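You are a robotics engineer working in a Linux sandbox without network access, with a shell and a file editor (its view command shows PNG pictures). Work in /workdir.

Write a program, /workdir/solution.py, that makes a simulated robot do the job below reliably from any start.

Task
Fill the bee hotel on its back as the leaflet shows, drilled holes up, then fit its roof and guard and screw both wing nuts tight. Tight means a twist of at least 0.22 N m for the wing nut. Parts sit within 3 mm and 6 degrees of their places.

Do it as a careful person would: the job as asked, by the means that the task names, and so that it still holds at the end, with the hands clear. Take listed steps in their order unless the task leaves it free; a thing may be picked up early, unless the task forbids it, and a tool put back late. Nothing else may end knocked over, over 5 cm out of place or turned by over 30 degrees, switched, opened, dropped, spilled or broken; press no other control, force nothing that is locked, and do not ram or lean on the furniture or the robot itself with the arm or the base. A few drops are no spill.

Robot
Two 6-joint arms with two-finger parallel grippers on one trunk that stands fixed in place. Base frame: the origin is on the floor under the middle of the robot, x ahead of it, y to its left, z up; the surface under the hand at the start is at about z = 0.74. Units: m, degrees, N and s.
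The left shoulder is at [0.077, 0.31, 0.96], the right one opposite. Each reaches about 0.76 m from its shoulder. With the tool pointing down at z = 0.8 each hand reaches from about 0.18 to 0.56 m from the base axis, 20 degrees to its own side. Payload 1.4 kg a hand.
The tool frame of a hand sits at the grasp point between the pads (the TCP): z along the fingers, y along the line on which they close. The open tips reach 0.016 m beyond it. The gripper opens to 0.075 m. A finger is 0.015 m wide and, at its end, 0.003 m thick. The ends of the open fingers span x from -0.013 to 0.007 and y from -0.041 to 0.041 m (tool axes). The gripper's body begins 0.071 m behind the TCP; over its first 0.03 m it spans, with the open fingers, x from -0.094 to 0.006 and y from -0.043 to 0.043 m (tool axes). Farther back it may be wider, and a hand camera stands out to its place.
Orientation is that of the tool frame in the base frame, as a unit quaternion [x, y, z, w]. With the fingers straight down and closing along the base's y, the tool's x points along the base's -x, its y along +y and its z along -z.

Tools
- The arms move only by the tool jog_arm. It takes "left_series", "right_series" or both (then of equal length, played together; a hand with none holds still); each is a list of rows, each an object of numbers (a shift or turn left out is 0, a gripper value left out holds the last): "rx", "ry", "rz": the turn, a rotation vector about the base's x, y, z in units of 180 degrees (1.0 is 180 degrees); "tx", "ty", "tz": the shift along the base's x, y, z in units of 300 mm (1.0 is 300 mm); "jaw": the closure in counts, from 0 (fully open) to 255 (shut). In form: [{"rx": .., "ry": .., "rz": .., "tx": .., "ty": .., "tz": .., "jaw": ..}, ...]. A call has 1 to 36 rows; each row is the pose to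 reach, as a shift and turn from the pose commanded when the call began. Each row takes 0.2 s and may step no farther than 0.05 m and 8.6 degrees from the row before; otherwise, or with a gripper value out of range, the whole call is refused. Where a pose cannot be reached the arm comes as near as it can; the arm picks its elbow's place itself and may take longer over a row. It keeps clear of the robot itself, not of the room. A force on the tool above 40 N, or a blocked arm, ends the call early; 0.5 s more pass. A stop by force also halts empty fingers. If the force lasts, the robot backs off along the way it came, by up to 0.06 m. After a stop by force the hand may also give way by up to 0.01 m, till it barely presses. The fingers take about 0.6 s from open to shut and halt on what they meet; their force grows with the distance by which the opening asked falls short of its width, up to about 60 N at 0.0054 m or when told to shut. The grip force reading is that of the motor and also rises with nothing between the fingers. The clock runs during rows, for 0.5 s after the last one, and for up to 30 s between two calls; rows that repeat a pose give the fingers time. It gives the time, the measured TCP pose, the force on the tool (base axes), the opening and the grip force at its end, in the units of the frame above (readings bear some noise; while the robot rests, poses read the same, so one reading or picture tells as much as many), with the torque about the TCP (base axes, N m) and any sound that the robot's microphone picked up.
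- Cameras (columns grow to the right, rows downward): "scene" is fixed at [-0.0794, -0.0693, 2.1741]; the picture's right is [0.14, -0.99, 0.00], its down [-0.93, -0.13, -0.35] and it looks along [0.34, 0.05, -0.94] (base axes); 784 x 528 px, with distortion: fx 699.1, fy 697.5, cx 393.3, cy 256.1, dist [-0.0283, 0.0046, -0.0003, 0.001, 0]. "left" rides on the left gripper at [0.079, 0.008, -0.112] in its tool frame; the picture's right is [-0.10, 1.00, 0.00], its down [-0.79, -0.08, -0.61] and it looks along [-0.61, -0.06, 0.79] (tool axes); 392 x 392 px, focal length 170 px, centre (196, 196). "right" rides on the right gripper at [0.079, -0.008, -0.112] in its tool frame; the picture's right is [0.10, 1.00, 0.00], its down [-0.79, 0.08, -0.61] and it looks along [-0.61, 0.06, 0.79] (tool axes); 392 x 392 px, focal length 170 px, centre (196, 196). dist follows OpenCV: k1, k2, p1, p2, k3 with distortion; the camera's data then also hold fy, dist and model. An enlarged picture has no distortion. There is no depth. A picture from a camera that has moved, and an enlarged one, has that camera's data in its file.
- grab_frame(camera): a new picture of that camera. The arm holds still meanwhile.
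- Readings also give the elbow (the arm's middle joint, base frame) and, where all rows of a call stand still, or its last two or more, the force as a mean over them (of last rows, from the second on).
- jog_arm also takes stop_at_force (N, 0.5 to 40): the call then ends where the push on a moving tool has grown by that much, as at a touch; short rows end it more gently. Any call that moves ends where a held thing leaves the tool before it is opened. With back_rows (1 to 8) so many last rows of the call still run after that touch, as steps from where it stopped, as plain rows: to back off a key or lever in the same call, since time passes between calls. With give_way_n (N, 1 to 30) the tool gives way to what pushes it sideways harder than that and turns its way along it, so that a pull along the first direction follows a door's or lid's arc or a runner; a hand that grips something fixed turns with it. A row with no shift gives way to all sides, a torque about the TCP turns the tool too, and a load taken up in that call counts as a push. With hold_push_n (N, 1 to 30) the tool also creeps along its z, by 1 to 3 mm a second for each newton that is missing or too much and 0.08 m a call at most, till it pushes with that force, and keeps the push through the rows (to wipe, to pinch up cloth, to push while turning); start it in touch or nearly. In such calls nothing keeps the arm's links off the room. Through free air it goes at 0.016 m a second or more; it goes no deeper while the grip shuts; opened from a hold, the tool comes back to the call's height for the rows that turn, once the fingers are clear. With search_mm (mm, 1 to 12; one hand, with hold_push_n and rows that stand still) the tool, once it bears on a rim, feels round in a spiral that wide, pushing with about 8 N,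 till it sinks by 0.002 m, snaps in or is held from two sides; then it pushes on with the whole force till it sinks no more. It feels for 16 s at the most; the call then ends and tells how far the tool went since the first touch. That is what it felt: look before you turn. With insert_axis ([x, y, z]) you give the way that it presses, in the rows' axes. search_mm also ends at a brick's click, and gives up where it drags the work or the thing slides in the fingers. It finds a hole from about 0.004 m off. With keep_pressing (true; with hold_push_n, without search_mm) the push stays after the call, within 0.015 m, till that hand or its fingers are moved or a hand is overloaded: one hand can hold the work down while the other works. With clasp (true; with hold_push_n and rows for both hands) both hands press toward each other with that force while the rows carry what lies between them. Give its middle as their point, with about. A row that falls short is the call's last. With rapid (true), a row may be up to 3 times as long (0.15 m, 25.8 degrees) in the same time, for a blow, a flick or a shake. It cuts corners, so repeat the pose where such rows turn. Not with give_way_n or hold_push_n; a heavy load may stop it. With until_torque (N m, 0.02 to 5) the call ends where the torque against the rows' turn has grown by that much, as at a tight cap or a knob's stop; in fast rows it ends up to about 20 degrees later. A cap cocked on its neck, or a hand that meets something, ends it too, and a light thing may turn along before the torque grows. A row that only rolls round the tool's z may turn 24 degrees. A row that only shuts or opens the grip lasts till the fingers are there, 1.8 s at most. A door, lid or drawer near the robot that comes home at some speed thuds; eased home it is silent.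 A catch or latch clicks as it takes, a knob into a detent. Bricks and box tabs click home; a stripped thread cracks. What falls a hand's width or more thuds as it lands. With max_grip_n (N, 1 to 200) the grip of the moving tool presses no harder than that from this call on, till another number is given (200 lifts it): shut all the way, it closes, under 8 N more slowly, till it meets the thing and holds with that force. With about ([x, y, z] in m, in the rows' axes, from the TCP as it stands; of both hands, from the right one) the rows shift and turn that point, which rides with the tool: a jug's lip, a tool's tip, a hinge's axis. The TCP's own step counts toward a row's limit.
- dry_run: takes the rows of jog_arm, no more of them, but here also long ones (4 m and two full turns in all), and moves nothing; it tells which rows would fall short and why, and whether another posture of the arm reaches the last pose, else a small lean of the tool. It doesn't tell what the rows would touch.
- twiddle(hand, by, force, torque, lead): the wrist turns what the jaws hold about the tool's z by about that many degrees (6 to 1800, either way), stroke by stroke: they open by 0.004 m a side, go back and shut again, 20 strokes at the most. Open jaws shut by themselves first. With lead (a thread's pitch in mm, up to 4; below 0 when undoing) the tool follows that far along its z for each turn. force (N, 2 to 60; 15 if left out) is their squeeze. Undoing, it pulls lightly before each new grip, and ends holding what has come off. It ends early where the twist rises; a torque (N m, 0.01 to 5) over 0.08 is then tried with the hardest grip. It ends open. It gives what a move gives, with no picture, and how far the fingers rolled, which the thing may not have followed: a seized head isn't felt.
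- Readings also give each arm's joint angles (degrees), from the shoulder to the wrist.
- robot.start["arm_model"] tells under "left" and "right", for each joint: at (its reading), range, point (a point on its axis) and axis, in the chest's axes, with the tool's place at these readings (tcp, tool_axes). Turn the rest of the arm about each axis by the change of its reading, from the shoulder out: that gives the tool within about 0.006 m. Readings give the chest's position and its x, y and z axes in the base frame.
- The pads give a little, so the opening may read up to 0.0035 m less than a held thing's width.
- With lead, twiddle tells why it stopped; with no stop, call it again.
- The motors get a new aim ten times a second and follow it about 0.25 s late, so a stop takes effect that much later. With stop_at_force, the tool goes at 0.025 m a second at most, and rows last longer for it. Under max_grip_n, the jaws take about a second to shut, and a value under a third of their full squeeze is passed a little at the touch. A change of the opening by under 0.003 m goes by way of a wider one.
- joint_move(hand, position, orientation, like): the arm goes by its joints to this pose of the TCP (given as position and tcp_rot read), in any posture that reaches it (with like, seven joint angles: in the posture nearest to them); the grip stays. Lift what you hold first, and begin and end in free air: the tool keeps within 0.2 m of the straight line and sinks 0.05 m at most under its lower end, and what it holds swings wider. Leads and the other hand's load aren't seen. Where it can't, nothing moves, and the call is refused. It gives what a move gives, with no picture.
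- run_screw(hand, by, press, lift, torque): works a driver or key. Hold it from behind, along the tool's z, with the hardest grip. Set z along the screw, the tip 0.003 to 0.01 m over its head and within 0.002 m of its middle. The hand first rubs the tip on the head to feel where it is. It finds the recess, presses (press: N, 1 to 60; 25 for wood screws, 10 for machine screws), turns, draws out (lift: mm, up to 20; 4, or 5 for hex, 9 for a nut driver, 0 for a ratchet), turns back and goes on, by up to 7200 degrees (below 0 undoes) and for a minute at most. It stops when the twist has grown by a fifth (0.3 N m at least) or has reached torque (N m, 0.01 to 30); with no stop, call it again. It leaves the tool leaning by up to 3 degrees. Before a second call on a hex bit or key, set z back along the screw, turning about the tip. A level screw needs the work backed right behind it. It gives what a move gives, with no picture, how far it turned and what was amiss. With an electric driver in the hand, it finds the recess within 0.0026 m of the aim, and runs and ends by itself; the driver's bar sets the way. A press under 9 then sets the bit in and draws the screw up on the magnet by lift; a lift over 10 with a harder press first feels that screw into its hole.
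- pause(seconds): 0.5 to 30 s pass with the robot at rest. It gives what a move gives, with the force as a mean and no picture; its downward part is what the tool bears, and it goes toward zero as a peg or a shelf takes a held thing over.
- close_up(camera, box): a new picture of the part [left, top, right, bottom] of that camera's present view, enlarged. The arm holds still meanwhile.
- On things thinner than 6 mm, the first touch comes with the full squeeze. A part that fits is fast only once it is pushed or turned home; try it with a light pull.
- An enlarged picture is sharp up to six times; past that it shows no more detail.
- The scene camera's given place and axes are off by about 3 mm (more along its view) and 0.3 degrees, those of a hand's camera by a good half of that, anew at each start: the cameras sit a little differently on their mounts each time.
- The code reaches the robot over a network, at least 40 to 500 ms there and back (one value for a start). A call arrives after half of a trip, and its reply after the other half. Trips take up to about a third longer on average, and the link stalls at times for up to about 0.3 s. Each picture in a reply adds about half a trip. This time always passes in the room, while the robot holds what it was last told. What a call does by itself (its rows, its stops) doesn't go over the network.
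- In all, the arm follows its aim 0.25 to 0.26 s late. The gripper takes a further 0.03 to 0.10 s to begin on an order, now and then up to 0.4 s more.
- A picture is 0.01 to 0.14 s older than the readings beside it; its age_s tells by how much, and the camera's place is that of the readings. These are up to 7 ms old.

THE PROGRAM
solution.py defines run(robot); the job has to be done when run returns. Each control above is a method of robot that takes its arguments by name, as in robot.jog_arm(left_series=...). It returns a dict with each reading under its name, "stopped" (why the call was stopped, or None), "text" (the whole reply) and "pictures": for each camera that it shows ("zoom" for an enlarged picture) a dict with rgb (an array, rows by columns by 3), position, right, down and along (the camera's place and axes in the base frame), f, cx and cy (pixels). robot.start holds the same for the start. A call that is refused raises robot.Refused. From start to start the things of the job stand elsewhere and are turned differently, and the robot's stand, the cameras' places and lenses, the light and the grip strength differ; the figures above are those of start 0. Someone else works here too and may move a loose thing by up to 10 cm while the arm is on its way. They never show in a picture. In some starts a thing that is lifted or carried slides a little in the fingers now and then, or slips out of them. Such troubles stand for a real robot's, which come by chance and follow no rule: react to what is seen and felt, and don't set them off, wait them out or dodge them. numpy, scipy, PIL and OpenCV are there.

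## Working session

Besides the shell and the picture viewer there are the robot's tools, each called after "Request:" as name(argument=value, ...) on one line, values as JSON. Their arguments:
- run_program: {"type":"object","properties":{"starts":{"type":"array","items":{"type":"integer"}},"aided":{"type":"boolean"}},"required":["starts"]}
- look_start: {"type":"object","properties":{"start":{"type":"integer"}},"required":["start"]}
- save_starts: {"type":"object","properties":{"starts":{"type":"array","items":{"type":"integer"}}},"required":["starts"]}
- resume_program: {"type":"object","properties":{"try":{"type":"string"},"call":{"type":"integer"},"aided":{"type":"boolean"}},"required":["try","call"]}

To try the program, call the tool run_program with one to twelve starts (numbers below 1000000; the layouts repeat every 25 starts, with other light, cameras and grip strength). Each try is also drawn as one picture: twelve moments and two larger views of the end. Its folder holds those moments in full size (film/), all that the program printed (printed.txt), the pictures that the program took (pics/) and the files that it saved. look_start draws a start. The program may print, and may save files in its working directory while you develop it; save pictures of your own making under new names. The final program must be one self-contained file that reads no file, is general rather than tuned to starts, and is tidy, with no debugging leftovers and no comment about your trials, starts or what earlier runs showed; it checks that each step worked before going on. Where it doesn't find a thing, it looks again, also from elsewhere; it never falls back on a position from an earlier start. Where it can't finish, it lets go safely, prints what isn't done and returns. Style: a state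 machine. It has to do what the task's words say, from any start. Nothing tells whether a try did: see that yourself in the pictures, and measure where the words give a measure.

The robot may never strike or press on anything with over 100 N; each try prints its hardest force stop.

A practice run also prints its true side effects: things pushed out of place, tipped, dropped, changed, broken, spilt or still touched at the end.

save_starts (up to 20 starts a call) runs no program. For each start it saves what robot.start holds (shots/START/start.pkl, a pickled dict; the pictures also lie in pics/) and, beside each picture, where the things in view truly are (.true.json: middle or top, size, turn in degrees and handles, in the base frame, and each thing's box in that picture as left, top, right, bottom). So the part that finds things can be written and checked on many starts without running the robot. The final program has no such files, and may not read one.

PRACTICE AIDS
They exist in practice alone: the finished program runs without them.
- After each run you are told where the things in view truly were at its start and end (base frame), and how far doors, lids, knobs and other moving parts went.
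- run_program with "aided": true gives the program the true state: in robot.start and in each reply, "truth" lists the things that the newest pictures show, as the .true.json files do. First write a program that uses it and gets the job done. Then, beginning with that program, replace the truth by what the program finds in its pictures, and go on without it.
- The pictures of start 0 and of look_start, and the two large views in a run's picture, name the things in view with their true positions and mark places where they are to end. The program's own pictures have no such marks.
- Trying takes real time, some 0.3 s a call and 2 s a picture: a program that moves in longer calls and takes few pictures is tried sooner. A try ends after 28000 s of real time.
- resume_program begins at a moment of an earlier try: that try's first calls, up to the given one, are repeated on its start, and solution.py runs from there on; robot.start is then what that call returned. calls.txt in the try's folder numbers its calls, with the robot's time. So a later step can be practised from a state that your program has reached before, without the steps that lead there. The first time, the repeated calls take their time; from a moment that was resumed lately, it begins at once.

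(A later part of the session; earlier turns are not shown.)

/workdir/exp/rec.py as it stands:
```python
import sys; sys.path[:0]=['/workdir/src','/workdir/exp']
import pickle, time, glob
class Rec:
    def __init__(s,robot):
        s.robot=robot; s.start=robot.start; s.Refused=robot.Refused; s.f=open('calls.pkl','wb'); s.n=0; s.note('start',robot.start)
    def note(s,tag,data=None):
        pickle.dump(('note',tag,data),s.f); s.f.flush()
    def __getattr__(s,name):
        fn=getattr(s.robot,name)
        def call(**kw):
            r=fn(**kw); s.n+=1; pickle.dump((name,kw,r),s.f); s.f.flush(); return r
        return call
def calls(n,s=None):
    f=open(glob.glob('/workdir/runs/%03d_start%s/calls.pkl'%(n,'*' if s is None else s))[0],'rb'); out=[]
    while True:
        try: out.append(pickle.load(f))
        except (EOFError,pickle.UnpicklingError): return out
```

```bash
cd /workdir; cat src/handle.py src/job.py
```

```text
from scout import *

SHAKE_ROOM, STEP, PAST, PRESS = 0.012, 0.022, 0.004, 0.007
SEARCH_RADII, SEARCH_BEARING = (0.005, 0.0075, 0.006), 1.3
LIGHT_GRIP = 5
NUT_GRIP, NUT_GAP, PITCH = 0.019, 0.046, 0.001
SEAT_TWIST, FINAL_TWIST, TIGHT = 0.15, 0.7, 0.42


class Handler:
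    """The moves by which things are picked up, fitted, set down and screwed."""

    def __init__(self, crew, scout):
        self.crew, self.world, self.scout = crew, crew.world, scout

    def hover(self, arm, T, thing, gap):
        """A pose above the grip at T from which the open fingers can slide onto the thing."""
        spheres = arm.spheres(gap)
        lift = thing.corners[:, 2].max() + SHAKE_ROOM - lowest(T, spheres[spheres[:, 2] > 0])
        ways = [(share, (1 - share) * way_out(T) - share * T[:3, 2]) for share in (0, 0.4, 0.8)]
        options = [(share + 60 * abs(more), shifted(T, way / way[2] * (lift + more)))
                   for share, way in ways for more in (0, 0.01, 0.02, -0.008)]
        poses = np.array([hand for _, hand in options])
        costs = self.world.crowding(poses, spheres, self.world.without(), thing)[0] + [cost for cost, _ in options]
        costs[joint_margin(arm.joints(poses)) < 1.5] = np.inf
        if not np.isfinite(costs).any():
            raise Setback(f"the {thing.kind.name} can't be approached")
        return poses[np.argmin(costs)]

    def approach(self, transfer):
        """Bring the open fingers around the thing; False if it is no longer there."""
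        arm, thing = transfer.arm, transfer.thing
        for _ in range(3):
            planned = transfer.T
            above = self.hover(arm, planned, thing, transfer.gap)
            if norm(difference(above, arm.T)) > 0.05 or arm is not self.crew.active or abs(arm.gap - transfer.gap) > 0.002:
                self.crew.go(arm, arm.joints(above), gap=transfer.gap)
            arm.settle(above, 0.003)
            if not self.scout.glance(arm, thing):
                return False
            if norm((transfer.T - planned)[:3, 3]) < 0.004:
                break
        arm.glide(transfer.T @ inv(planned) @ above, transfer.T, 0.045)
        return True

    def grasp(self, transfer):
        """Shut the fingers and lift the thing clear of its pegs. A skewed pinch is light until the thing is free to turn."""
        arm, thing, grip = transfer.arm, transfer.thing, transfer.grip
        skewed = not np.allclose(transfer.hand, grip.T)
        arm.shut(LIGHT_GRIP if skewed else thing.kind.squeeze)
        if not -0.0045 < arm.gap - grip.width < (0.016 if skewed else 0.003):
            raise Setback(f"the fingers missed the {thing.kind.name}")
        miss = difference(inv(arm.T) @ thing.T @ transfer.frame, inv(transfer.hand))
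        spin = turn(Y, math.degrees(miss[4]))
        point = apply(inv(arm.T) @ thing.T @ transfer.frame, transfer.hand[:3, 3]) * (1, 0, 1)
        self.world.take(thing)
        arm.take(Load(thing, pose(spin, point) @ inv(grip.T), grip.width))
        arm.glide(arm.T, shifted(arm.T, 0.028 * Z), 0.03 if skewed else 0.05, rest=False)
        if skewed:
            arm.shut(thing.kind.squeeze)

    def let_go(self, arm, gap, lift, seat=None):
        """Hand the weight over, open without springing aside, and draw the fingers off."""
        thing, arm.load.weight = arm.load.thing, 0.0
        arm.push(0)
        thing.seat = seat
        self.world.put(thing, arm.held()[0].T if seat is None else self.world.one(CASE).T @ seat)
        arm.open(gap)
        arm.glide(arm.T, shifted(arm.T, lift * way_out(arm.T)), 0.05, rest=False)

    def lower(self, arm, place, line, top, goal):
        """Lower the load along a line of tool poses, feeling for the way in where it catches; False if it stays stuck."""
        def height():
            return goal + (arm.T - line(goal))[2, 3]

        level, searches = top, 0
        while level > goal:
            mark = max([goal - PAST, level - STEP] + [catch - PRESS for catch in place.catches if catch - PRESS < level - 0.001])
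            arm.glide(line(min(level, height())), line(mark), 0.025, rest=False)
            caught = [catch for catch in place.catches if mark < catch and abs(height() - catch) < 0.003]
            if not caught and height() < max(mark + PRESS, goal + 0.003):
                level = mark
            elif searches and height() < min(goal + 0.012, place.catches[-1] - 0.004):
                break
            elif searches < len(SEARCH_RADII):
                level = height()
                arm.wiggle(line(level), SEARCH_RADII[searches], SEARCH_BEARING)
                searches += 1
            else:
                arm.push(0)
                arm.glide(arm.T, line(top), 0.03, rest=False)
                return False
        return True

    def insert(self, arm, release):
        """Steer the load over its place by sight and lower it; False if it or the case has moved and a new plan is due."""
        place, load, case = release.place, arm.load, self.world.one(CASE)
        top = place.entry + LOOK_HEIGHT
        goal = apply(inv(case.T) @ release.T, load.thing.shape.middle)[2] - apply(place.T, load.thing.shape.middle)[2]
        seat = shifted(inv(case.T) @ release.T, -goal * Z)

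        def line(height):
            return case.T @ shifted(seat, height * Z) @ inv(load.T)

        planned = line(top)
        high = max(height for height in top + vec(0, 0.01, 0.02) if height == top or joint_margin(arm.joints(line(height))) > 2)
        self.crew.go(arm, arm.joints(line(high)), STILL)
        foot = load.thing.shape.corners[load.thing.shape.corners[:, 2] < 0.005]
        for attempt in range(3):
            if not self.scout.see_hotel(arm):
                self.scout.search_hotel(arm)
                return False
            self.scout.see_load(arm)
            change = difference(line(top), planned)
            if norm(change[:3]) > 0.015 or norm(change[3:]) > 0.07:
                return False
            error = np.linalg.norm((apply(arm.T @ load.T, foot) - apply(case.T @ seat, foot))[:, :2], axis=1).max()
            if attempt and error < 0.8 * place.play or attempt == 2:
                break
            arm.settle(line(top), 0.01, 1)
        if not self.lower(arm, place, line, top, goal):
            load.misfits += 1
            raise Setback(f"the {place.kind.name} did not go in")
        self.let_go(arm, release.gap, min(0.045, top - goal + 0.02), seat)
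        return True

    def set_down(self, arm, release):
        """Set the load down on the table; False if it has moved in the fingers and a new plan is due."""
        load, planned = arm.load, release.T @ inv(arm.load.T)
        self.crew.go(arm, arm.joints(shifted(planned, (HOVER - 0.005) * Z)))
        arm.settle(shifted(planned, (HOVER - 0.01) * Z), 0.004)
        self.scout.see_load(arm)
        goal = release.T @ inv(load.T)
        if norm(difference(goal, planned)[3:]) > 0.12 or joint_margin(arm.joints(goal)) < 1:
            return False
        arm.glide(shifted(goal, (HOVER - 0.01) * Z), shifted(goal, -PAST * Z), 0.025)
        self.let_go(arm, release.gap, HOVER - 0.005)
        self.world.move(load.thing, shifted(release.T, (load.thing.T - release.T)[:3, 3] * (1, 1, 0)))
        return True

    def tighten(self, arm):
        """Press the hotel down and twist with the wrist; True once the nut holds against it, False if it turns on."""
        clockwise = MIRROR[arm.side]
        arm.shut(60)
        arm.push(8)
        for count in range(25):
            arm.push(15, FINAL_TWIST)
            twist = clockwise * (arm.aim - arm.sag - arm.q)[5] * STIFFNESS[5]
            if twist > TIGHT or clockwise * arm.q[5] > 100 or count > 5 and twist < SEAT_TWIST:
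                break
        arm.push(8)
        arm.push(0)
        return twist > TIGHT

    def screw(self, nut):
        """Run a nut down its stud by half turns, then tighten it; False if it isn't on the stud."""
        arm = min(self.crew.arms, key=lambda arm: norm((nut.middle - ARM_BASE[arm.side])[:2]))

        def hand(roll, height):
            return pose(tool_axes(heading(nut.middle - ARM_BASE[arm.side]), 0, -roll), nut.T[:3, 3] + (NUT_GRIP + height) * Z)

        def rolled(start, end, height, step):
            return arm.led([hand(roll, height) for roll in np.linspace(start, end, math.ceil(abs(end - start) / step) + 1)])

        self.crew.go(arm, arm.joints(hand(0, 0.036)), STILL, NUT_GAP)
        if not self.scout.see_hotel(arm):
            self.scout.search_hotel(arm)
            raise Setback("the case has been moved")
        seen = self.scout.see_part(arm, nut, (0.001, 0.005), range(0, 180, 15))
        if seen.quality < 0.42:
            return False
        height = float(np.clip((seen.T - nut.T)[2, 3], 0, 0.006))
        roll = wrap(heading(nut.middle - ARM_BASE[arm.side]) - heading(seen.T[:, 0]) + 12, 180) - 12
        arm.settle(hand(roll, 0.036), 0.002)
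        self.scout.see_hotel(arm)
        arm.glide(hand(roll, 0.036), hand(roll, height), 0.04)
        for _ in range(22):
            arm.shut(NUT.squeeze)
            if abs(arm.gap - 0.0135) > 0.003:
                raise Setback("the fingers missed the wing nut")
            end = 90
            if not arm.play(rolled(roll, end, height - 0.003, 7.5), until_torque=SEAT_TWIST):
                if self.tighten(arm):
                    arm.open(0.03)
                    arm.glide(arm.T, shifted(arm.T, 0.035 * Z), 0.05, rest=False)
                    return True
                end = wrap(heading(nut.middle - ARM_BASE[arm.side]) - heading(-arm.T[:, 0]))
            height, roll = max(height - PITCH * (end - roll) / 360, 0), end - 180 if end > 75 else end
            arm.open(NUT_GAP)
            if roll != end:
                arm.play(rolled(end, roll, height + 0.001, 20), rapid=True)
                arm.play([arm.aim] * 2)
        raise Setback("the wing nut does not get tight")
from handle import *
import enum

MOST_SETBACKS, MOST_SURVEYS, MOST_MOVES, MOST_MISFITS = 12, 4, 16, 3


class State(enum.Enum):
    START = enum.auto()
    CALIBRATE = enum.auto()
    SURVEY = enum.auto()
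    CHOOSE = enum.auto()
    INSPECT = enum.auto()
    PICK = enum.auto()
    CARRY = enum.auto()
    VERIFY = enum.auto()
    SCREW = enum.auto()
    SEARCH = enum.auto()
    RECOVER = enum.auto()
    FINISH = enum.auto()
    END = enum.auto()


class Job:
    """The state machine. Each state is a method of its name that does one step and gives the next state."""

    def __init__(self, robot):
        self.robot, self.world = robot, World()
        self.crew = Crew(robot, self.world)
        self.scout = Scout(self.crew)
        self.handler = Handler(self.crew, self.scout)
        self.planner = Planner(self.world, self.crew.arms)
        self.places, self.tries = list(PLACES), collections.Counter()
        self.state, self.resume = State.START, None
        self.thing = self.transfer = self.release = self.sites = self.lost = None

    def run(self):
        while self.state is not State.END:
            try:
                self.state = getattr(self, self.state.name.lower())()
            except (Setback, self.robot.Refused) as trouble:
                self.state = self.setback(trouble)

    def spent(self, what, most):
        """Count one more try of this sort for the part that is due; True once there were too many."""
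        self.tries[what] += 1
        return self.tries[what] > most

    def setback(self, trouble):
        print(f"{self.state.name.lower()}: {trouble}")
        if self.state is State.FINISH:
            return State.END
        if self.state is not State.RECOVER:
            self.resume = self.state
        arm = self.crew.active
        if isinstance(trouble, Slip):
            self.lose(arm.held()[0])
            arm.load = None
        elif self.state is State.PICK:
            self.planner.shun(self.transfer.T)
        elif self.state is State.CARRY and self.release is not None:
            self.planner.shun(self.release.T @ inv(arm.load.T) if arm.load else arm.T)
        return State.FINISH if self.spent("setbacks", MOST_SETBACKS) else State.RECOVER

    def lose(self, body):
        """The thing in work is not where it was taken to be; `body` is where it was last."""
        self.lost = Body(body.shape, shifted(body.T, (TABLE + 0.02 - body.middle[2]) * Z))
        if self.thing.kind is CASE:
            self.world.put(self.thing, levelled(body.T, TABLE))
        else:
            self.world.forget(self.thing)
        return State.SEARCH

    def wanted(self):
        return collections.Counter(place.kind for place in self.places)

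    def advance(self):
        self.places.pop(0)
        self.tries.clear()
        return State.CHOOSE if self.places else State.FINISH

    def start(self):
        for arm in self.crew.arms:
            try:
                arm.jump(arm.station(*PARK))
            except self.robot.Refused:
                self.crew.go(arm, arm.station(*PARK))
        return State.CALIBRATE

    def calibrate(self):
        self.scout.calibrate()
        return State.SURVEY

    def survey(self):
        if self.spent("surveys", MOST_SURVEYS):
            return State.FINISH
        self.scout.survey(self.wanted())
        return State.CHOOSE

    def search(self):
        if self.thing.kind is CASE:
            self.scout.search_hotel(self.crew.nearest(self.lost.middle))
        else:
            self.scout.search(self.lost, self.wanted())
        self.lost = None
        return State.SURVEY if self.world.missing(self.wanted())[self.thing.kind] else State.CHOOSE

    def plan(self, things):
        """The next transfer toward the part that is due: of the case, of that part, or of something in the way."""
        case, self.sites = self.world.one(CASE), self.planner.better_sites()
        transfer = self.sites and self.planner.best([case], sites=self.sites)
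        self.world.reserve(transfer.release.T if transfer else case.T)
        if transfer is None:
            self.sites = None
            transfer = self.planner.best(things or self.world.loose(self.places[0].kind), self.places[0])
        for _ in range(3):
            if transfer is not None and transfer.blockers:
                transfer = self.planner.best(transfer.blockers[:1])
        return transfer if transfer is not None and not transfer.blockers else None

    def choose(self):
        if self.spent("moves", MOST_MOVES):
            return State.FINISH
        large = [kind for kind in (ROOF, GUARD) if self.world.missing(self.wanted())[kind]]
        self.transfer = None if large else self.plan(None)
        if self.transfer is None:
            return State.SURVEY
        self.thing = self.transfer.thing
        return State.INSPECT

    def inspect(self):
        if self.thing.kind is CASE:
            self.scout.search_hotel(self.transfer.arm)
        elif not self.scout.inspect(self.transfer.arm, self.thing):
            return self.lose(self.thing)
        self.transfer = self.plan([self.thing] if self.thing.kind is self.places[0].kind else None)
        return State.PICK if self.transfer is not None and self.transfer.thing is self.thing else State.CHOOSE

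    def pick(self):
        if not self.handler.approach(self.transfer):
            self.planner.shun(self.transfer.T)
            return State.CHOOSE
        self.handler.grasp(self.transfer)
        return State.CARRY

    def carry(self):
        arm, self.release = self.crew.active, None
        if self.spent("carries", 2 * MOST_MOVES):
            return State.FINISH
        due = self.thing.kind is self.places[0].kind and self.sites is None and arm.load.misfits < MOST_MISFITS
        options = self.planner.options(arm, self.thing, self.places[0] if due else None, self.sites)
        release = self.planner.release(arm, self.thing, inv(arm.load.T), arm.load.width, options)
        if release.T is None:
            raise Setback(f"there is no place for the {self.thing.kind.name}")
        self.release = release
        if release.place is None:
            return State.CHOOSE if self.handler.set_down(arm, release) else State.CARRY
        return State.VERIFY if self.handler.insert(arm, release) else State.CARRY

    def verify(self):
        arm, part = self.crew.active, self.thing
        if part.kind is NUT:
            return State.SCREW
        seen = self.scout.check_seat(arm, part)
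        if seen is None:
            return self.lose(part)
        if seen.middle[2] - part.middle[2] > SEATED:
            part.T, part.seat = seen.T, None
            raise Setback(f"the {part.kind.name} is not right down")
        return self.advance()

    def screw(self):
        return self.advance() if self.handler.screw(self.thing) else self.lose(self.thing)

    def recover(self):
        """Free the hand and draw it up, then take up the work again."""
        arm = self.crew.active
        if arm is not None:
            if arm.load is None:
                arm.open(min(arm.gap + RELEASE_GAP, FULL_GAP))
            up = rise(arm, arm.q, arm.outline(), UNSEEN_TOP + 0.02)
            arm.play(arm.timed([arm.command(q) for q in up], 0.25))
            if arm.load is not None:
                return State.CARRY
        if self.lost is not None:
            return State.SEARCH
        return self.resume if self.resume in (State.START, State.CALIBRATE, State.SURVEY, State.SCREW) else State.CHOOSE

    def finish(self):
        """Report what is left to do, put down what is still in the hand, and clear the table of the arms."""
        left = ", ".join(f"{count} x {kind.name}" for kind, count in self.wanted().items())
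        print(f"Not done: {left}." if left else "The bee hotel is filled, and its roof, guard and nuts are on.")
        arm = self.crew.active
        if arm is not None and arm.load is not None:
            thing = arm.load.thing
            options = self.planner.options(arm, thing, None, self.sites)
            release = self.planner.release(arm, thing, inv(arm.load.T), arm.load.width, options)
            if release.T is None or not self.handler.set_down(arm, release):
                arm.glide(arm.T, shifted(arm.T, (TABLE - arm.held()[0].corners[:, 2].min()) * Z), 0.03)
                self.handler.let_go(arm, min(arm.gap + RELEASE_GAP, FULL_GAP), HOVER)
        elif arm is not None:
            arm.open(min(arm.gap + RELEASE_GAP, FULL_GAP))
        self.crew.park()
        return State.END


def run(robot):
    Job(robot).run()
```

```bash
cd /workdir; cat src/scout.py exp/devrun.py exp/lg.py exp/replay.py exp/ov.py
```

```text
from calib import *
from planner import *

PARK, STILL = (0.22, 60, 0, 1.12), 6
CASE_STATIONS = [(0.32, -35, 5, 1.08), (0.34, -25, 20, 1.1), (0.28, -50, 12, 1.1)]
CALIBRATION_VIEWS = [(0.27, 15, -25, -60), (0.3, 35, -20, 45), (0.26, 10, 0, 0), (0.32, 40, 0, 0), (0.3, 35, 20, -45),
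                     (0.27, 15, 25, 60)]
SURVEY_STATIONS = ([(0.15, azimuth, 10, 1.09) for azimuth in (40, 5, -30, -62)]
                   + [(0.31, azimuth, 10, 1.07) for azimuth in (-50, -20, 10, 35)]
                   + [(0.39, azimuth, 27, 1.04) for azimuth in (15, -10, -35)])
TILES = [(0, 0, 196, 196), (98, 0, 294, 196), (196, 0, 392, 196)]
SIGHTS = np.array([Z] + [turn(Z, way) @ turn(Y, slant) @ Z for slant in (18, 35, 50) for way in range(0, 360, 30)])
PLAUSIBLE, SEATED = 0.5, 0.003


class Crew:
    """The two arms, of which one works while the other is parked."""

    def __init__(self, robot, world):
        self.world, self.arms, self.active = world, [Arm(robot, side) for side in ARM_BASE], None

    def nearest(self, point):
        return min(self.arms, key=lambda arm: norm(point - ARM_BASE[arm.side]) - 0.05 * (arm is self.active))

    def go(self, arm, q, rest=0, gap=None):
        if self.active is not arm:
            self.park()
        self.active = arm
        arm.travel(self.world.route(arm, q, gap), rest, gap)

    def park(self):
        if self.active is not None:
            self.go(self.active, self.active.station(*PARK))
        self.active = None


def viewpoints(world, arm, body, distance, count, axis=None):
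    """Joint angles from which the camera sees the body well, each from another side; the first looks along the axis."""
    azimuth = heading(body.middle - ARM_BASE[arm.side])
    turns = np.array([turn(turn(Z, azimuth) @ X, side) @ tool_axes(azimuth, lean, roll)
                      for lean in range(0, 61, 10) for side in (-25, 0, 25) for roll in (-50, 0, 50)])
    right, down, along = np.moveaxis(-SIGHTS @ turns @ arm.camera[:3, :3], -1, 0)
    which, sight = np.nonzero((np.abs(right) < 0.45 * along) & (np.abs(down + 0.58 * along) < 0.22 * along))
    which, sight, further = np.tile(which, 4), np.tile(sight, 4), np.repeat([0, 0.04, 0.09, 0.16], len(which))
    eyes = body.middle + SIGHTS[sight] * (distance + further)[:, None]
    hands = shifted(np.array([pose(R) for R in turns])[which], eyes - turns[which] @ arm.camera[:3, 3])
    q, others, probes = arm.joints(hands), world.solids(body), apply(body.T, some(body.shape.points, 24))
    hidden = np.array([np.any([other.hides(body.middle + distance * way, probes, 0) for other in others
                               if norm(other.middle - body.middle) < other.shape.radius + 0.1] or [probes[:, 0] < 0], 0).mean()
                       for way in SIGHTS])
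    cost = 14 * further + 5 * hidden[sight] + excess(-joint_margin(q), -10, 6) + np.abs(q - arm.q).max(1) / 90
    cost[(joint_margin(q) < 3) | (lowest(hands, arm.spheres()) < UNSEEN_TOP + 0.012)] = np.inf
    usable = np.flatnonzero(np.isfinite(cost))
    if len(usable):
        cost[usable[gaps(hands[usable], arm.spheres()[::3], world.without()).min(1) < 0.025]] = np.inf
    chosen, wish = [], 0 if axis is None else 12 * (1 - np.abs(SIGHTS[sight] @ axis))
    while len(chosen) < count and np.isfinite(cost).any():
        best = np.argmin(cost + (0 if chosen else wish))
        chosen.append(q[best])
        cost += 40 * (SIGHTS[sight] @ SIGHTS[sight[best]] - math.cos(math.radians(36))).clip(0)
    return chosen


def case_in(view, expected=()):
    """The empty case, wherever the picture shows it in the middle of the table; the arm may still be uncalibrated."""
    def fitted(guess):
        prior = spread(0.02, 0.012, 3, 5)
        return fit_edges([view], CASE.shape, guess, prior, 0.004, start=fit_edges([view], CASE.shape, guess, prior, 0.009).T)

    suggested = Finder([view], vec(0.15, -0.35), vec(0.8, 0.35), 0.004).suggestions(CASE, [], 4)
    guesses = [*expected, *(T @ pose(turn(Z, yaw)) for _, T in suggested for yaw in range(0, 360, 90))]
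    best = Fit(CASE.shape, np.eye(4))
    for _ in range(3):
        best = max([best, *map(fitted, guesses)], key=lambda fit: fit.quality)
        if best.quality > 0.76:
            break
        guesses = [best.T @ pose(turn(Z, yaw), 0.014 * way) for yaw in (0, 180) for way in (0 * X, X, -X, Y, -Y, Z, -Z)]
    return fit_edges([view], CASE.shape, best.T, spread(0.02, 0.02, 5, 5), 0.002)


def shows_holes(view, thing, height):
    """Whether the thing's end face at this height has small dark spots."""
    x, y = np.meshgrid(*[np.arange(-0.025, 0.025, 0.001)] * 2)
    pixels = view.project(apply(thing.T, np.stack([x, y, 0 * x + height], -1))).astype(np.float32)
    face = cv2.remap(view.rgb.mean(2).astype(np.float32), pixels, None, cv2.INTER_LINEAR) + 3
    inside = thing.shape.distance(np.stack([x.ravel(), y.ravel(), np.full(x.size, LENGTH / 2)], 1)) < -0.003
    return (face < 0.7 * cv2.morphologyEx(face, cv2.MORPH_CLOSE, np.ones((11, 11)))).ravel()[inside].mean() > 0.04


class Scout:
    """Takes the pictures and keeps the world up to date with them."""

    def __init__(self, crew):
        self.crew, self.world, self.surveys, self.dismissed = crew, crew.world, 0, []

    def sightings(self, arm):
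        for station in CASE_STATIONS:
            self.crew.go(arm, arm.station(*station), STILL)
            first = case_in(arm.look())
            if first.quality > PLAUSIBLE:
                break
        else:
            raise Setback("the case is not in sight")
        found, case = [], Body(CASE.shape, first.T)
        for aspect in CALIBRATION_VIEWS:
            q = viewpoint(arm, case.middle, *aspect)
            if q is not None:
                self.crew.go(arm, q, STILL)
                view = arm.look(case.middle, 0.3)
                fit = case_in(view, [case.T])
                if fit.quality > 0.68:
                    found.append(Sighting(arm, view, fit))
                    case.T = calibrate(found)[0]
        return found

    def calibrate(self):
        """Learn both arms' errors from pictures of the case."""
        found = [sighting for arm in self.crew.arms for sighting in self.sightings(arm)]
        found = max(([s for s in found if s.case[:3, 0] @ one.case[:3, 0] > 0.97] for one in found), key=len, default=[])
        case, misfits = calibrate(found) if found else (None, [])
        if any(sum(s.arm is arm and misfit < 2.5 for s, misfit in zip(found, misfits)) < 4 for arm in self.crew.arms):
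            raise Setback("the pictures of the case disagree")
        self.world.things.append(Thing(CASE, case))

    def survey(self, wanted):
        """Look over the whole table, each time from other places, and find the fixtures and the loose things anew."""
        world, views = self.world, []
        self.dismissed = self.dismissed if self.surveys % 2 else []
        change = vec(0.02, 7, 0, -0.015) * (0, 1, -1)[self.surveys % 3]
        self.surveys += 1
        for arm in sorted(self.crew.arms, key=lambda arm: arm is not self.crew.active):
            for station in SURVEY_STATIONS:
                self.crew.go(arm, arm.station(*(station + change)), STILL, FULL_GAP)
                views += [arm.crop(tile) for tile in TILES]
        finder = Finder(views)
        world.things = [thing for thing in world.things if thing.kind in FIXED] + world.hotel()
        self.find_hotel(finder)
        for kind in (BENCH, LEAFLET, BOARD):
            if world.one(kind) is None:
                found = finder.sole(kind, world.known())
                if found is None or found.quality < 0.25:
                    raise Setback(f"the {kind.name} is not in sight")
                world.things.append(found)
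        self.gather(finder, wanted)

    def gather(self, finder, wanted):
        """Add the missing things that the pictures show, then look closely at the specks that may be the rest."""
        world = self.world
        self.add(finder, wanted)
        looks = 2 + sum(world.missing(wanted).values())
        for point in finder.specks(world.known()) if world.missing(wanted) else ():
            explained = any(thing.distance(point[None])[0] < 0.0085 for thing in world.known())
            explained |= any(norm((point - speck)[:2]) < 0.015 for speck in self.dismissed)
            if looks and world.missing(wanted) and not explained:
                looks, count = looks - 1, len(world.things)
                self.add(self.pictures(self.crew.nearest(point), Body(NUT.shape, pose(p=point)), 3, 0.13), wanted)
                self.dismissed += [point] * (len(world.things) == count)

    def add(self, finder, wanted):
        """Add what the pictures show of the things that are still missing."""
        world = self.world
        for kind in (GUARD, ROOF):
            found = finder.sole(kind, world.known(), 8) if world.missing(wanted)[kind] else None
            if found is not None and found.quality > 0.4:
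                world.things.append(found)
        world.things += finder.small({kind: count for kind, count in world.missing(wanted).items() if kind not in (GUARD, ROOF)},
                                     world.known())

    def pictures(self, arm, body, count, size, axis=None):
        views = []
        for q in viewpoints(self.world, arm, body, 0.165 + 0.4 * size, count, axis):
            self.crew.go(arm, q, STILL)
            views.append(arm.look(body.middle, size))
        return Finder(views, body.middle[:2] - size / 2, body.middle[:2] + size / 2)

    def search(self, body, wanted):
        """Look for the missing things around the place where one was last."""
        self.gather(self.pictures(self.crew.nearest(body.middle), body, 4, 2 * body.shape.radius + 0.25), wanted)

    def inspect(self, arm, thing):
        """Look closely at a loose thing, and at which end is drilled; False if it isn't there."""
        axis = thing.T[:3, 2].copy()
        finder = self.pictures(arm, thing, 2, 2 * thing.shape.radius + 0.05, axis if abs(axis[2]) < 0.5 else None)
        found = finder.again(thing, self.world.known(thing))
        if found.quality < PLAUSIBLE:
            return False
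        thing.T = found.T
        if thing.kind in DRILLED:
            facing = [unit(view.eye - thing.middle) @ thing.T[:3, 2] for view in finder.views]
            k = np.argmax(np.abs(facing))
            if abs(facing[k]) < 0.35:
                raise Setback(f"no end of the {thing.kind.name} was in view")
            if shows_holes(finder.views[k], thing, LENGTH * (facing[k] > 0)) != (facing[k] > 0):
                thing.T = thing.T @ END_OVER_END
        return True

    def find_hotel(self, finder):
        landmark = self.world.landmark()
        found = finder.again(landmark, self.world.known(*self.world.hotel()), self.world.hotel())
        if found.quality > 0.4:
            self.world.move(landmark, found.T)
        return found.quality > 0.4

    def search_hotel(self, arm):
        if not self.find_hotel(self.pictures(arm, self.world.landmark(), 3, 0.45)):
            raise Setback("the case is not in sight")

    def glance(self, arm, thing):
        """Correct a loose thing's pose from where the hand is; False if it isn't there."""
        view, others = arm.look(thing.middle, 2 * thing.shape.radius + 0.03), self.world.solids(thing)
        prior = spread(0.005, 0.0012, 0.8, 4, pivot=thing.middle - thing.T[:3, 3])
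        fit = fit_edges([view], thing.shape, thing.T, prior, 0.002, others, sweep(view, thing, others, 0.008))
        if fit.quality > PLAUSIBLE:
            self.world.move(thing, fit.T)
        return fit.quality > PLAUSIBLE

    def see_hotel(self, arm):
        """Correct the hotel's pose from where the hand is; False if it isn't there."""
        landmark = self.world.landmark()
        view, others = arm.look(landmark.middle, 0.25), self.world.solids(landmark) + arm.held()
        guess = Body(landmark.shape, levelled(landmark.T, landmark.support))
        prior, start = spread(0.008, 0.003, 0.6, 2), sweep(view, guess, others, 0.012)
        for reach in (0.004, 0.002):
            fit = fit_edges([view], guess.shape, guess.T, prior, reach, others, start)
            start = fit.T
        if fit.quality > PLAUSIBLE:
            self.world.move(landmark, fit.T)
        return fit.quality > PLAUSIBLE

    def see_load(self, arm):
        """Measure how the load lies in the fingers. It is taken to have slid only if that fits clearly better."""
        load, body = arm.load, arm.held()[0]
        view, others = arm.look(body.middle, 2.3 * body.shape.radius + 0.01), self.world.solids()
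        pivot = -arm.T[:3, :3] @ load.gripped[:3, 3]

        def fitted(hold, give):
            prior = spread((0.001 * give, 0.0015), 0.001 * give, (0.6, 0.7 * give), 0.6, arm.T[:3, :3], pivot)
            fit = fit_edges([view], body.shape, arm.T @ hold, prior, 0.002 + 0.001 * give, others)
            return fit_edges([view], body.shape, arm.T @ hold, prior, 0.0015, others, fit.T)

        down = arm.T[:3, :3].T @ -Z * (1, 0, 1)
        still = fitted(load.gripped, 1)
        slid = max((fitted(pose(turn(Y, tilt), depth * down) @ load.gripped, 3) for depth in (0, 0.005, 0.01)
                    for tilt in (0, -7, 7)), key=lambda fit: fit.quality)
        margin = 0.2 if load.thing.kind in DIVIDERS else 0.07
        best = slid if slid.quality > max(still.quality + margin, PLAUSIBLE) else still
        load.T = inv(arm.T) @ best.T
        if best is slid:
            load.gripped = load.T
        return best.quality

    def see_part(self, arm, part, heights, spins=(0,)):
        """The best match for a fitted part at or above its seat."""
        view, others = arm.look(part.middle, 2.3 * part.shape.radius + 0.02), self.world.solids(part)
        prior = spread(0.001, 0.003, 1.5, 1 if len(spins) == 1 else 8)
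        fits = [fit_edges([view], part.shape, shifted(part.T, height * Z) @ pose(turn(Z, spin)), prior, 0.002, others)
                for height in heights for spin in spins]
        return max(fits, key=lambda fit: fit.quality - 4 * abs(fit.middle[2] - part.middle[2]))

    def check_seat(self, arm, part):
        """A fitted part as it is seen, None if it isn't. Only if it doesn't seem seated are other sides looked at."""
        found = []
        for q in [None, *viewpoints(self.world, arm, part, 0.2 + part.shape.radius, 2)]:
            if q is None:
                arm.play([arm.aim] * 3)
            else:
                self.crew.go(arm, q, STILL)
            if not self.see_hotel(arm):
                continue
            seen = self.see_part(arm, part, (0, 0.005, 0.01, 0.015, 0.02, 0.026))
            if seen.quality > 0.9 * PLAUSIBLE:
                if seen.middle[2] - part.middle[2] <= SEATED:
                    return seen
                found.append(seen)
        return max(found, key=lambda fit: fit.quality, default=None)
# development wrapper: logs, overlays, state pickles, resume
import os; os.environ['OMP_NUM_THREADS']='1'; os.environ['OPENBLAS_NUM_THREADS']='1'
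import sys; sys.path[:0]=['/workdir/src','/workdir/exp']
import pickle,time,glob,fcntl,traceback,functools
import job as J, scout as S, handle as H, kinds as K, arm as A, find as F, planner as P, fit as FT
from job import *
from rec import Rec,calls
cv2.setNumThreads(1); np.set_printoptions(precision=1,suppress=True,linewidth=200)
KINDS={k.name:k for k in vars(K).values() if isinstance(k,Kind)}
OBJ={('kind',n):k for n,k in KINDS.items()}; OBJ.update({('shape',n):k.shape for n,k in KINDS.items()}); OBJ.update({('place',i):p for i,p in enumerate(PLACES)})
IDS={id(o):k for k,o in OBJ.items()}
class Pk(pickle.Pickler):
    def persistent_id(s,o): return ('robot',0) if o is G.robot else IDS.get(id(o))
class Up(pickle.Unpickler):
    def persistent_load(s,k): return G.robot if k[0]=='robot' else OBJ[tuple(k)]
class G: robot=None; log=None; job=None; view=None; base=0; pics=True; fits=[]
def mm(d): return np.round(d*np.repeat([1000,57.3],3),1)
def log(*a): print(*a,file=G.log,flush=True)
def clock(): return max(a.reply['clock'] for a in G.job.crew.arms)
def ncall(): return G.base+G.robot.n
def draw(v,bodies,others=(),scale=1.5,col=(0,255,255)):
    im=cv2.resize(v.rgb,None,fx=scale,fy=scale,interpolation=cv2.INTER_CUBIC)
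    for b in bodies:
        try: Pt,_,_=visible_edges(v,b,[o for o in others if o is not b])
        except Exception: continue
        for u in v.project(apply(b.T,Pt)): cv2.circle(im,(int((u[0]+.5)*scale*16-8),int((u[1]+.5)*scale*16-8)),12,col,-1,cv2.LINE_AA,4)
    return im
def snap(tag,v,bodies,others=()):
    if G.pics: cv2.imwrite('ov/%04d_%s.jpg'%(ncall(),tag),draw(v,bodies,others)[...,::-1],[1,88])
def where(t): return '%s (%.3f %.3f %.3f) yaw %.0f tilt %.0f'%(t.kind.name,*t.middle,heading(t.T[:,0]),angle_between(t.T[:3,2],Z))
def wrap_(cls,name):
    def deco(f):
        orig=getattr(cls,name); setattr(cls,name,lambda *a,**k:f(orig,*a,**k))
    return deco
@wrap_(Arm,'view')
def _(o,s,d): G.view=o(s,d); return G.view
def _fit(*a,**k): f=FT.fit_edges(*a,**k); G.fits.append(f); G.fits=G.fits[-30:]; return f
S.fit_edges=_fit
@wrap_(Scout,'glance')
def _(o,s,arm,t):
    T=t.T; r=o(s,arm,t); f=G.fits[-1]; log('    glance',ncall(),'q%.2f'%f.quality,mm(difference(f.T,T))); snap('glance',G.view,[f],s.world.solids(t)); return r
@wrap_(Scout,'see_hotel')
def _(o,s,arm):
    t=s.world.landmark(); T=t.T; r=o(s,arm); f=G.fits[-1]; G.hotel='hotel %d q%.2f %s'%(ncall(),f.quality,mm(difference(f.T,T)))
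    if not arm.load or not r: log('    '+G.hotel)
    snap('hotel',G.view,[f],s.world.solids(t)+arm.held()); return r
@wrap_(Scout,'see_load')
def _(o,s,arm):
    T=arm.load.gripped; r=o(s,arm); b=arm.held()[0]; rel=G.job.release; e=''
    if rel is not None and rel.place:
        c=s.world.one(CASE).T; foot=b.middle-b.T[:3,2]*np.sign(b.T[2,2])*b.shape.half[2]; want=apply(rel.place.T,b.shape.middle*(1,1,0))
        e='foot %s'%((apply(inv(c),foot)-want)*1000)
    log('   ',getattr(G,'hotel',''),'load q%.2f'%r,mm(difference(arm.load.T,T)),'SLID' if arm.load.gripped is not T else '',e); G.hotel=''; snap('load',G.view,[b],s.world.solids()); return r
@wrap_(Scout,'see_part')
def _(o,s,arm,t,*a):
    f=o(s,arm,t,*a); log('    part',ncall(),'q%.2f'%f.quality,mm(difference(f.T,t.T))); snap('part',G.view,[f],s.world.solids(t)); return f
@wrap_(Finder,'again')
def _(o,s,t,*a):
    f=o(s,t,*a); log('    again',ncall(),'q%.2f'%f.quality,len(s.views),mm(np.r_[f.middle-t.middle,difference(f.T,t.T)[3:]]))
    for k,v in enumerate(s.views[:3] if len(s.views)<9 else []): snap('again%d'%k,v,[f])
    return f
@wrap_(Scout,'add')
def _(o,s,finder,w):
    before=list(s.world.things); t0=time.process_time(); o(s,finder,w)
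    log('    found',', '.join('%s(%.3f %.3f t%.0f q%.2f)'%(t.kind.name.split()[-1],*t.middle[:2],angle_between(t.T[:3,2],Z),t.quality) for t in s.world.things if t not in before or t.kind in FIXED[1:] and len(finder.views)>9),'missing',{k.name:n for k,n in s.world.missing(w).items()},'%.0fs'%(time.process_time()-t0))
    if G.pics:
        p=finder.plan(TRAY+.03); im=np.clip((p.colour.astype(np.float32)**2-.02)*300,0,255).astype(np.uint8)
        for t in s.world.known():
            for u in ((apply(t.T,t.shape.points)[:,:2]-p.low)/p.cell).astype(int): cv2.circle(im,(int(u[1]),int(u[0])),0,(0,255,255))
        cv2.imwrite('ov/%04d_plan.jpg'%ncall(),im[::-1,::-1,::-1])
_cal=S.calibrate
def cal(f):
    r=_cal(f)
    if len({x.arm for x in f})>1: log('    calib',r[1],*[(a.side,a.offsets,a.shift*1000) for a in G.job.crew.arms])
    return r
S.calibrate=cal
@wrap_(Job,'plan')
def _(o,s,things):
    t0=time.process_time(); t=o(s,things)
    if t is None: log('    plan NONE')
    elif s.state is State.INSPECT or t.thing is not s.thing:
        rel=t.release; log('    plan',t.arm.side[0],where(t.thing),'r%.2f lean %.0f skew %.0f gap %.0f ->'%(norm((t.thing.middle-ARM_BASE[t.arm.side])[:2]),lean_of(t.T),math.degrees(norm(difference(t.hand,t.grip.T)[3:])),t.gap*1e3),'place' if rel.place else 'spot (%.2f %.2f) yaw %.0f tilt %.0f'%(*rel.T[:2,3],heading(rel.T[:,0]),angle_between(rel.T[:3,2],Z)),'lean %.0f cost %.1f %.1fs'%(lean_of(rel.T@t.grip.T),t.cost,time.process_time()-t0))
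    return t
@wrap_(Handler,'grasp')
def _(o,s,t):
    e=mm(difference(t.arm.T,t.T))
    try: o(s,t)
    finally: log('    grasp',ncall(),e,'gap %.1f of %.1f'%(t.arm.gap*1e3,t.grip.width*1e3),'sag',t.arm.sag)
@wrap_(Handler,'lower')
def _(o,s,arm,place,line,top,goal):
    G.trace=[]; G.line=(line,goal)
    try: r=o(s,arm,place,line,top,goal)
    finally: G.line=None
    log('    lower',ncall(),'goal %.0f'%(goal*1e3),'ok' if r else 'STUCK',' '.join(G.trace)); return r
G.line=None
for nm in ('glide','wiggle'):
    def mk(nm):
        def f(o,s,*a,**k):
            o(s,*a,**k)
            if G.line:
                line,goal=G.line; c=G.job.world.one(CASE).T; b=s.load.thing.shape; pt=np.r_[b.middle[:2],b.middle[2]-b.half[2]*np.sign((s.T@s.load.T)[2,2])]
                d=c[:3,:3].T@(apply(s.T@s.load.T,pt)-apply(line(goal)@s.load.T,pt))*1000; G.trace.append('%s(%.1f %.1f %.0f)'%('w' if nm=='wiggle' else '',d[0],d[1],d[2]+goal*1000))
        return f
    wrap_(Arm,nm)(mk(nm))
@wrap_(Handler,'tighten')
def _(o,s,arm):
    q=arm.q[5]; n=ncall(); G.tw=[]; r=o(s,arm); log('    tighten',n,r,'q6 %.0f -> %.0f'%(q,arm.q[5]),' '.join(G.tw)); G.tw=None; return r
G.tw=None
@wrap_(Arm,'push')
def _(o,s,f,t=0.0):
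    o(s,f,t)
    if G.tw is not None and t: G.tw.append('%.2f'%(MIRROR[s.side]*(s.aim-s.sag-s.q)[5]*STIFFNESS[5]))
@wrap_(Arm,'read')
def _(o,s,r):
    o(s,r)
    if G.log and r is not G.robot.start:
        for l in r['text'].split('\n'):
            if any(w in l for w in ('sound','heard','stopped','out of reach')): log('      !',ncall(),l[:170])
@wrap_(Job,'setback')
def _(o,s,t): log('  SETBACK',ncall(),type(t).__name__,t); return o(s,t)
@wrap_(Finder,'sole')
def _(o,s,*a): hold_lock(s); return o(s,*a)
G.lock=None
def hold_lock(finder):
    if len(finder.views)>9 and G.lock is None: G.lock=open('/tmp/lock%d'%(os.getpid()%2),'w'); fcntl.flock(G.lock,fcntl.LOCK_EX)
class Stop(Exception): pass
def load_state(name,n):
    return Up(open('/workdir/runs/%s/st/%04d.pkl'%(name,n),'rb')).load()
def main(robot,resume=None,stop=None,edit=None):
    G.robot=Rec(robot); G.log=open('log.txt','w'); os.makedirs('ov',exist_ok=True); os.makedirs('st',exist_ok=True)
    if resume: G.job=load_state(*resume); G.base=resume[1]
    else: G.job=Job(G.robot)
    if edit: edit(G.job)
    last=[None]
    def enter(name):
        def f(o,s):
            if G.lock: G.lock.close(); G.lock=None
            if last[0]!=ncall(): last[0]=ncall(); Pk(open('st/%04d.pkl'%ncall(),'wb')).dump(s)
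            if name!='choose' or True: log('%s %d t%.0f cpu%.0f #%d'%(name.upper(),ncall(),clock(),time.process_time(),len(PLACES)-len(s.places)))
            if stop and stop(s) or os.path.exists('/workdir/STOP') or os.path.exists('STOP'): raise Stop
            return o(s)
        return f
    for st in State:
        if st is not State.END: wrap_(Job,st.name.lower())(enter(st.name.lower()))
    try: G.job.run()
    except Stop: print('stopped')
    except Exception: log(traceback.format_exc()); print(traceback.format_exc()[-500:])
import sys,re
run=sys.argv[1]; a=int(sys.argv[2]) if len(sys.argv)>2 else 0; b=int(sys.argv[3]) if len(sys.argv)>3 else 9999; full=len(sys.argv)>4
n=0; out=[]
for l in open('/workdir/runs/%s/log.txt'%run):
    l=l.rstrip(); m=re.match(r'([A-Z]+) (\d+) t(\d+)',l)
    if m:
        n=int(m[2])
        if a<=n<=b and m[1] not in ('INSPECT','PICK','VERIFY','CARRY') or full and a<=n<=b: out.append('%s %s t%s'%m.groups())
        continue
    if not a<=n<=b: continue
    l=re.sub(r'\s+',' ',l).replace('[ ','[').replace('-0. ','0 ').replace('. ',' ').replace('.]',']')
    if not full:
        l=re.sub(r' sag .*','',l); l=re.sub(r'(hotel \d+ q\S+) \[.*?\]',r'\1',l)
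        if l.startswith(' plan') and out and any(o[:18]==l[:18] for o in out[-2:]): out=[o for k,o in enumerate(out) if not(k>=len(out)-2 and o[:18]==l[:18])]
    out.append(l[:260] if 'found' not in l else (l if full else ' found .. '+l[l.index('missing'):]))
s=''
for o in out: s+=('\n' if o[0]!=' ' or o.startswith((' plan',' SETB',' lower',' tight')) else ' |')+o.strip()
print(s)
from devrun import *
import devrun
from ana import sheet
np.set_printoptions(precision=1,suppress=True,linewidth=200)
class Replay:
    class Refused(Exception): pass
    def __init__(s,name,n):
        f=open('/workdir/runs/%s/calls.pkl'%name,'rb'); s.C=[]
        while True:
            try: s.C.append(pickle.load(f))
            except Exception: break
        s.start=s.C[0][2]; s.C=[c for c in s.C if c[0]!='note']; s.base=min(int(x[:4]) for x in os.listdir('/workdir/runs/%s/st'%name)); s.n=n
    def __getattr__(s,name):
        def call(**kw):
            c=s.C[s.n-s.base]; s.n+=1
            assert c[0]==name,(name,c[0],s.n); return c[2]
        return call
def state(name,n):
    G.robot=Replay(name,n); G.job=load_state(name,n); G.log=sys.stdout; G.pics=False; return G.job
def seek(j,n):
    """bring the arms' readings to just before call n (1-based)"""
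    R=G.robot
    for k in range(R.n,n-1):
        c=R.C[k-R.base]
        if 'left_position' in c[2]:
            for a in j.crew.arms:
                if c[0]!='jog_arm' or a.side+'_series' in c[1]: lg,G.log=G.log,None; a.read(c[2]); G.log=lg
    R.n=n-1
import sys,glob,cv2,numpy as np
run=sys.argv[1]; size=int(sys.argv[2]); cols=int(sys.argv[3]); ims=[]
for a in sys.argv[4:]:
    r=run
    if ':' in a: r,a=a.split(':')
    n,_,tag=a.partition('_')
    for f in sorted(glob.glob('/workdir/runs/%s/ov/%04d_%s*.jpg'%(r,int(n),tag))):
        im=cv2.imread(f); k=size/max(im.shape[:2]); im=cv2.resize(im,None,fx=k,fy=k,interpolation=cv2.INTER_AREA); cv2.putText(im,f.split('/')[-1][:-4],(3,14),0,.5,(0,255,255),1); ims.append(im)
h=max(i.shape[0] for i in ims); w=max(i.shape[1] for i in ims); W=np.zeros((h*((len(ims)+cols-1)//cols),w*min(cols,len(ims)),3),np.uint8)
for k,i in enumerate(ims): W[k//cols*h:k//cols*h+i.shape[0],k%cols*w:k%cols*w+i.shape[1]]=i
cv2.imwrite('/workdir/v/a.png',W)
```

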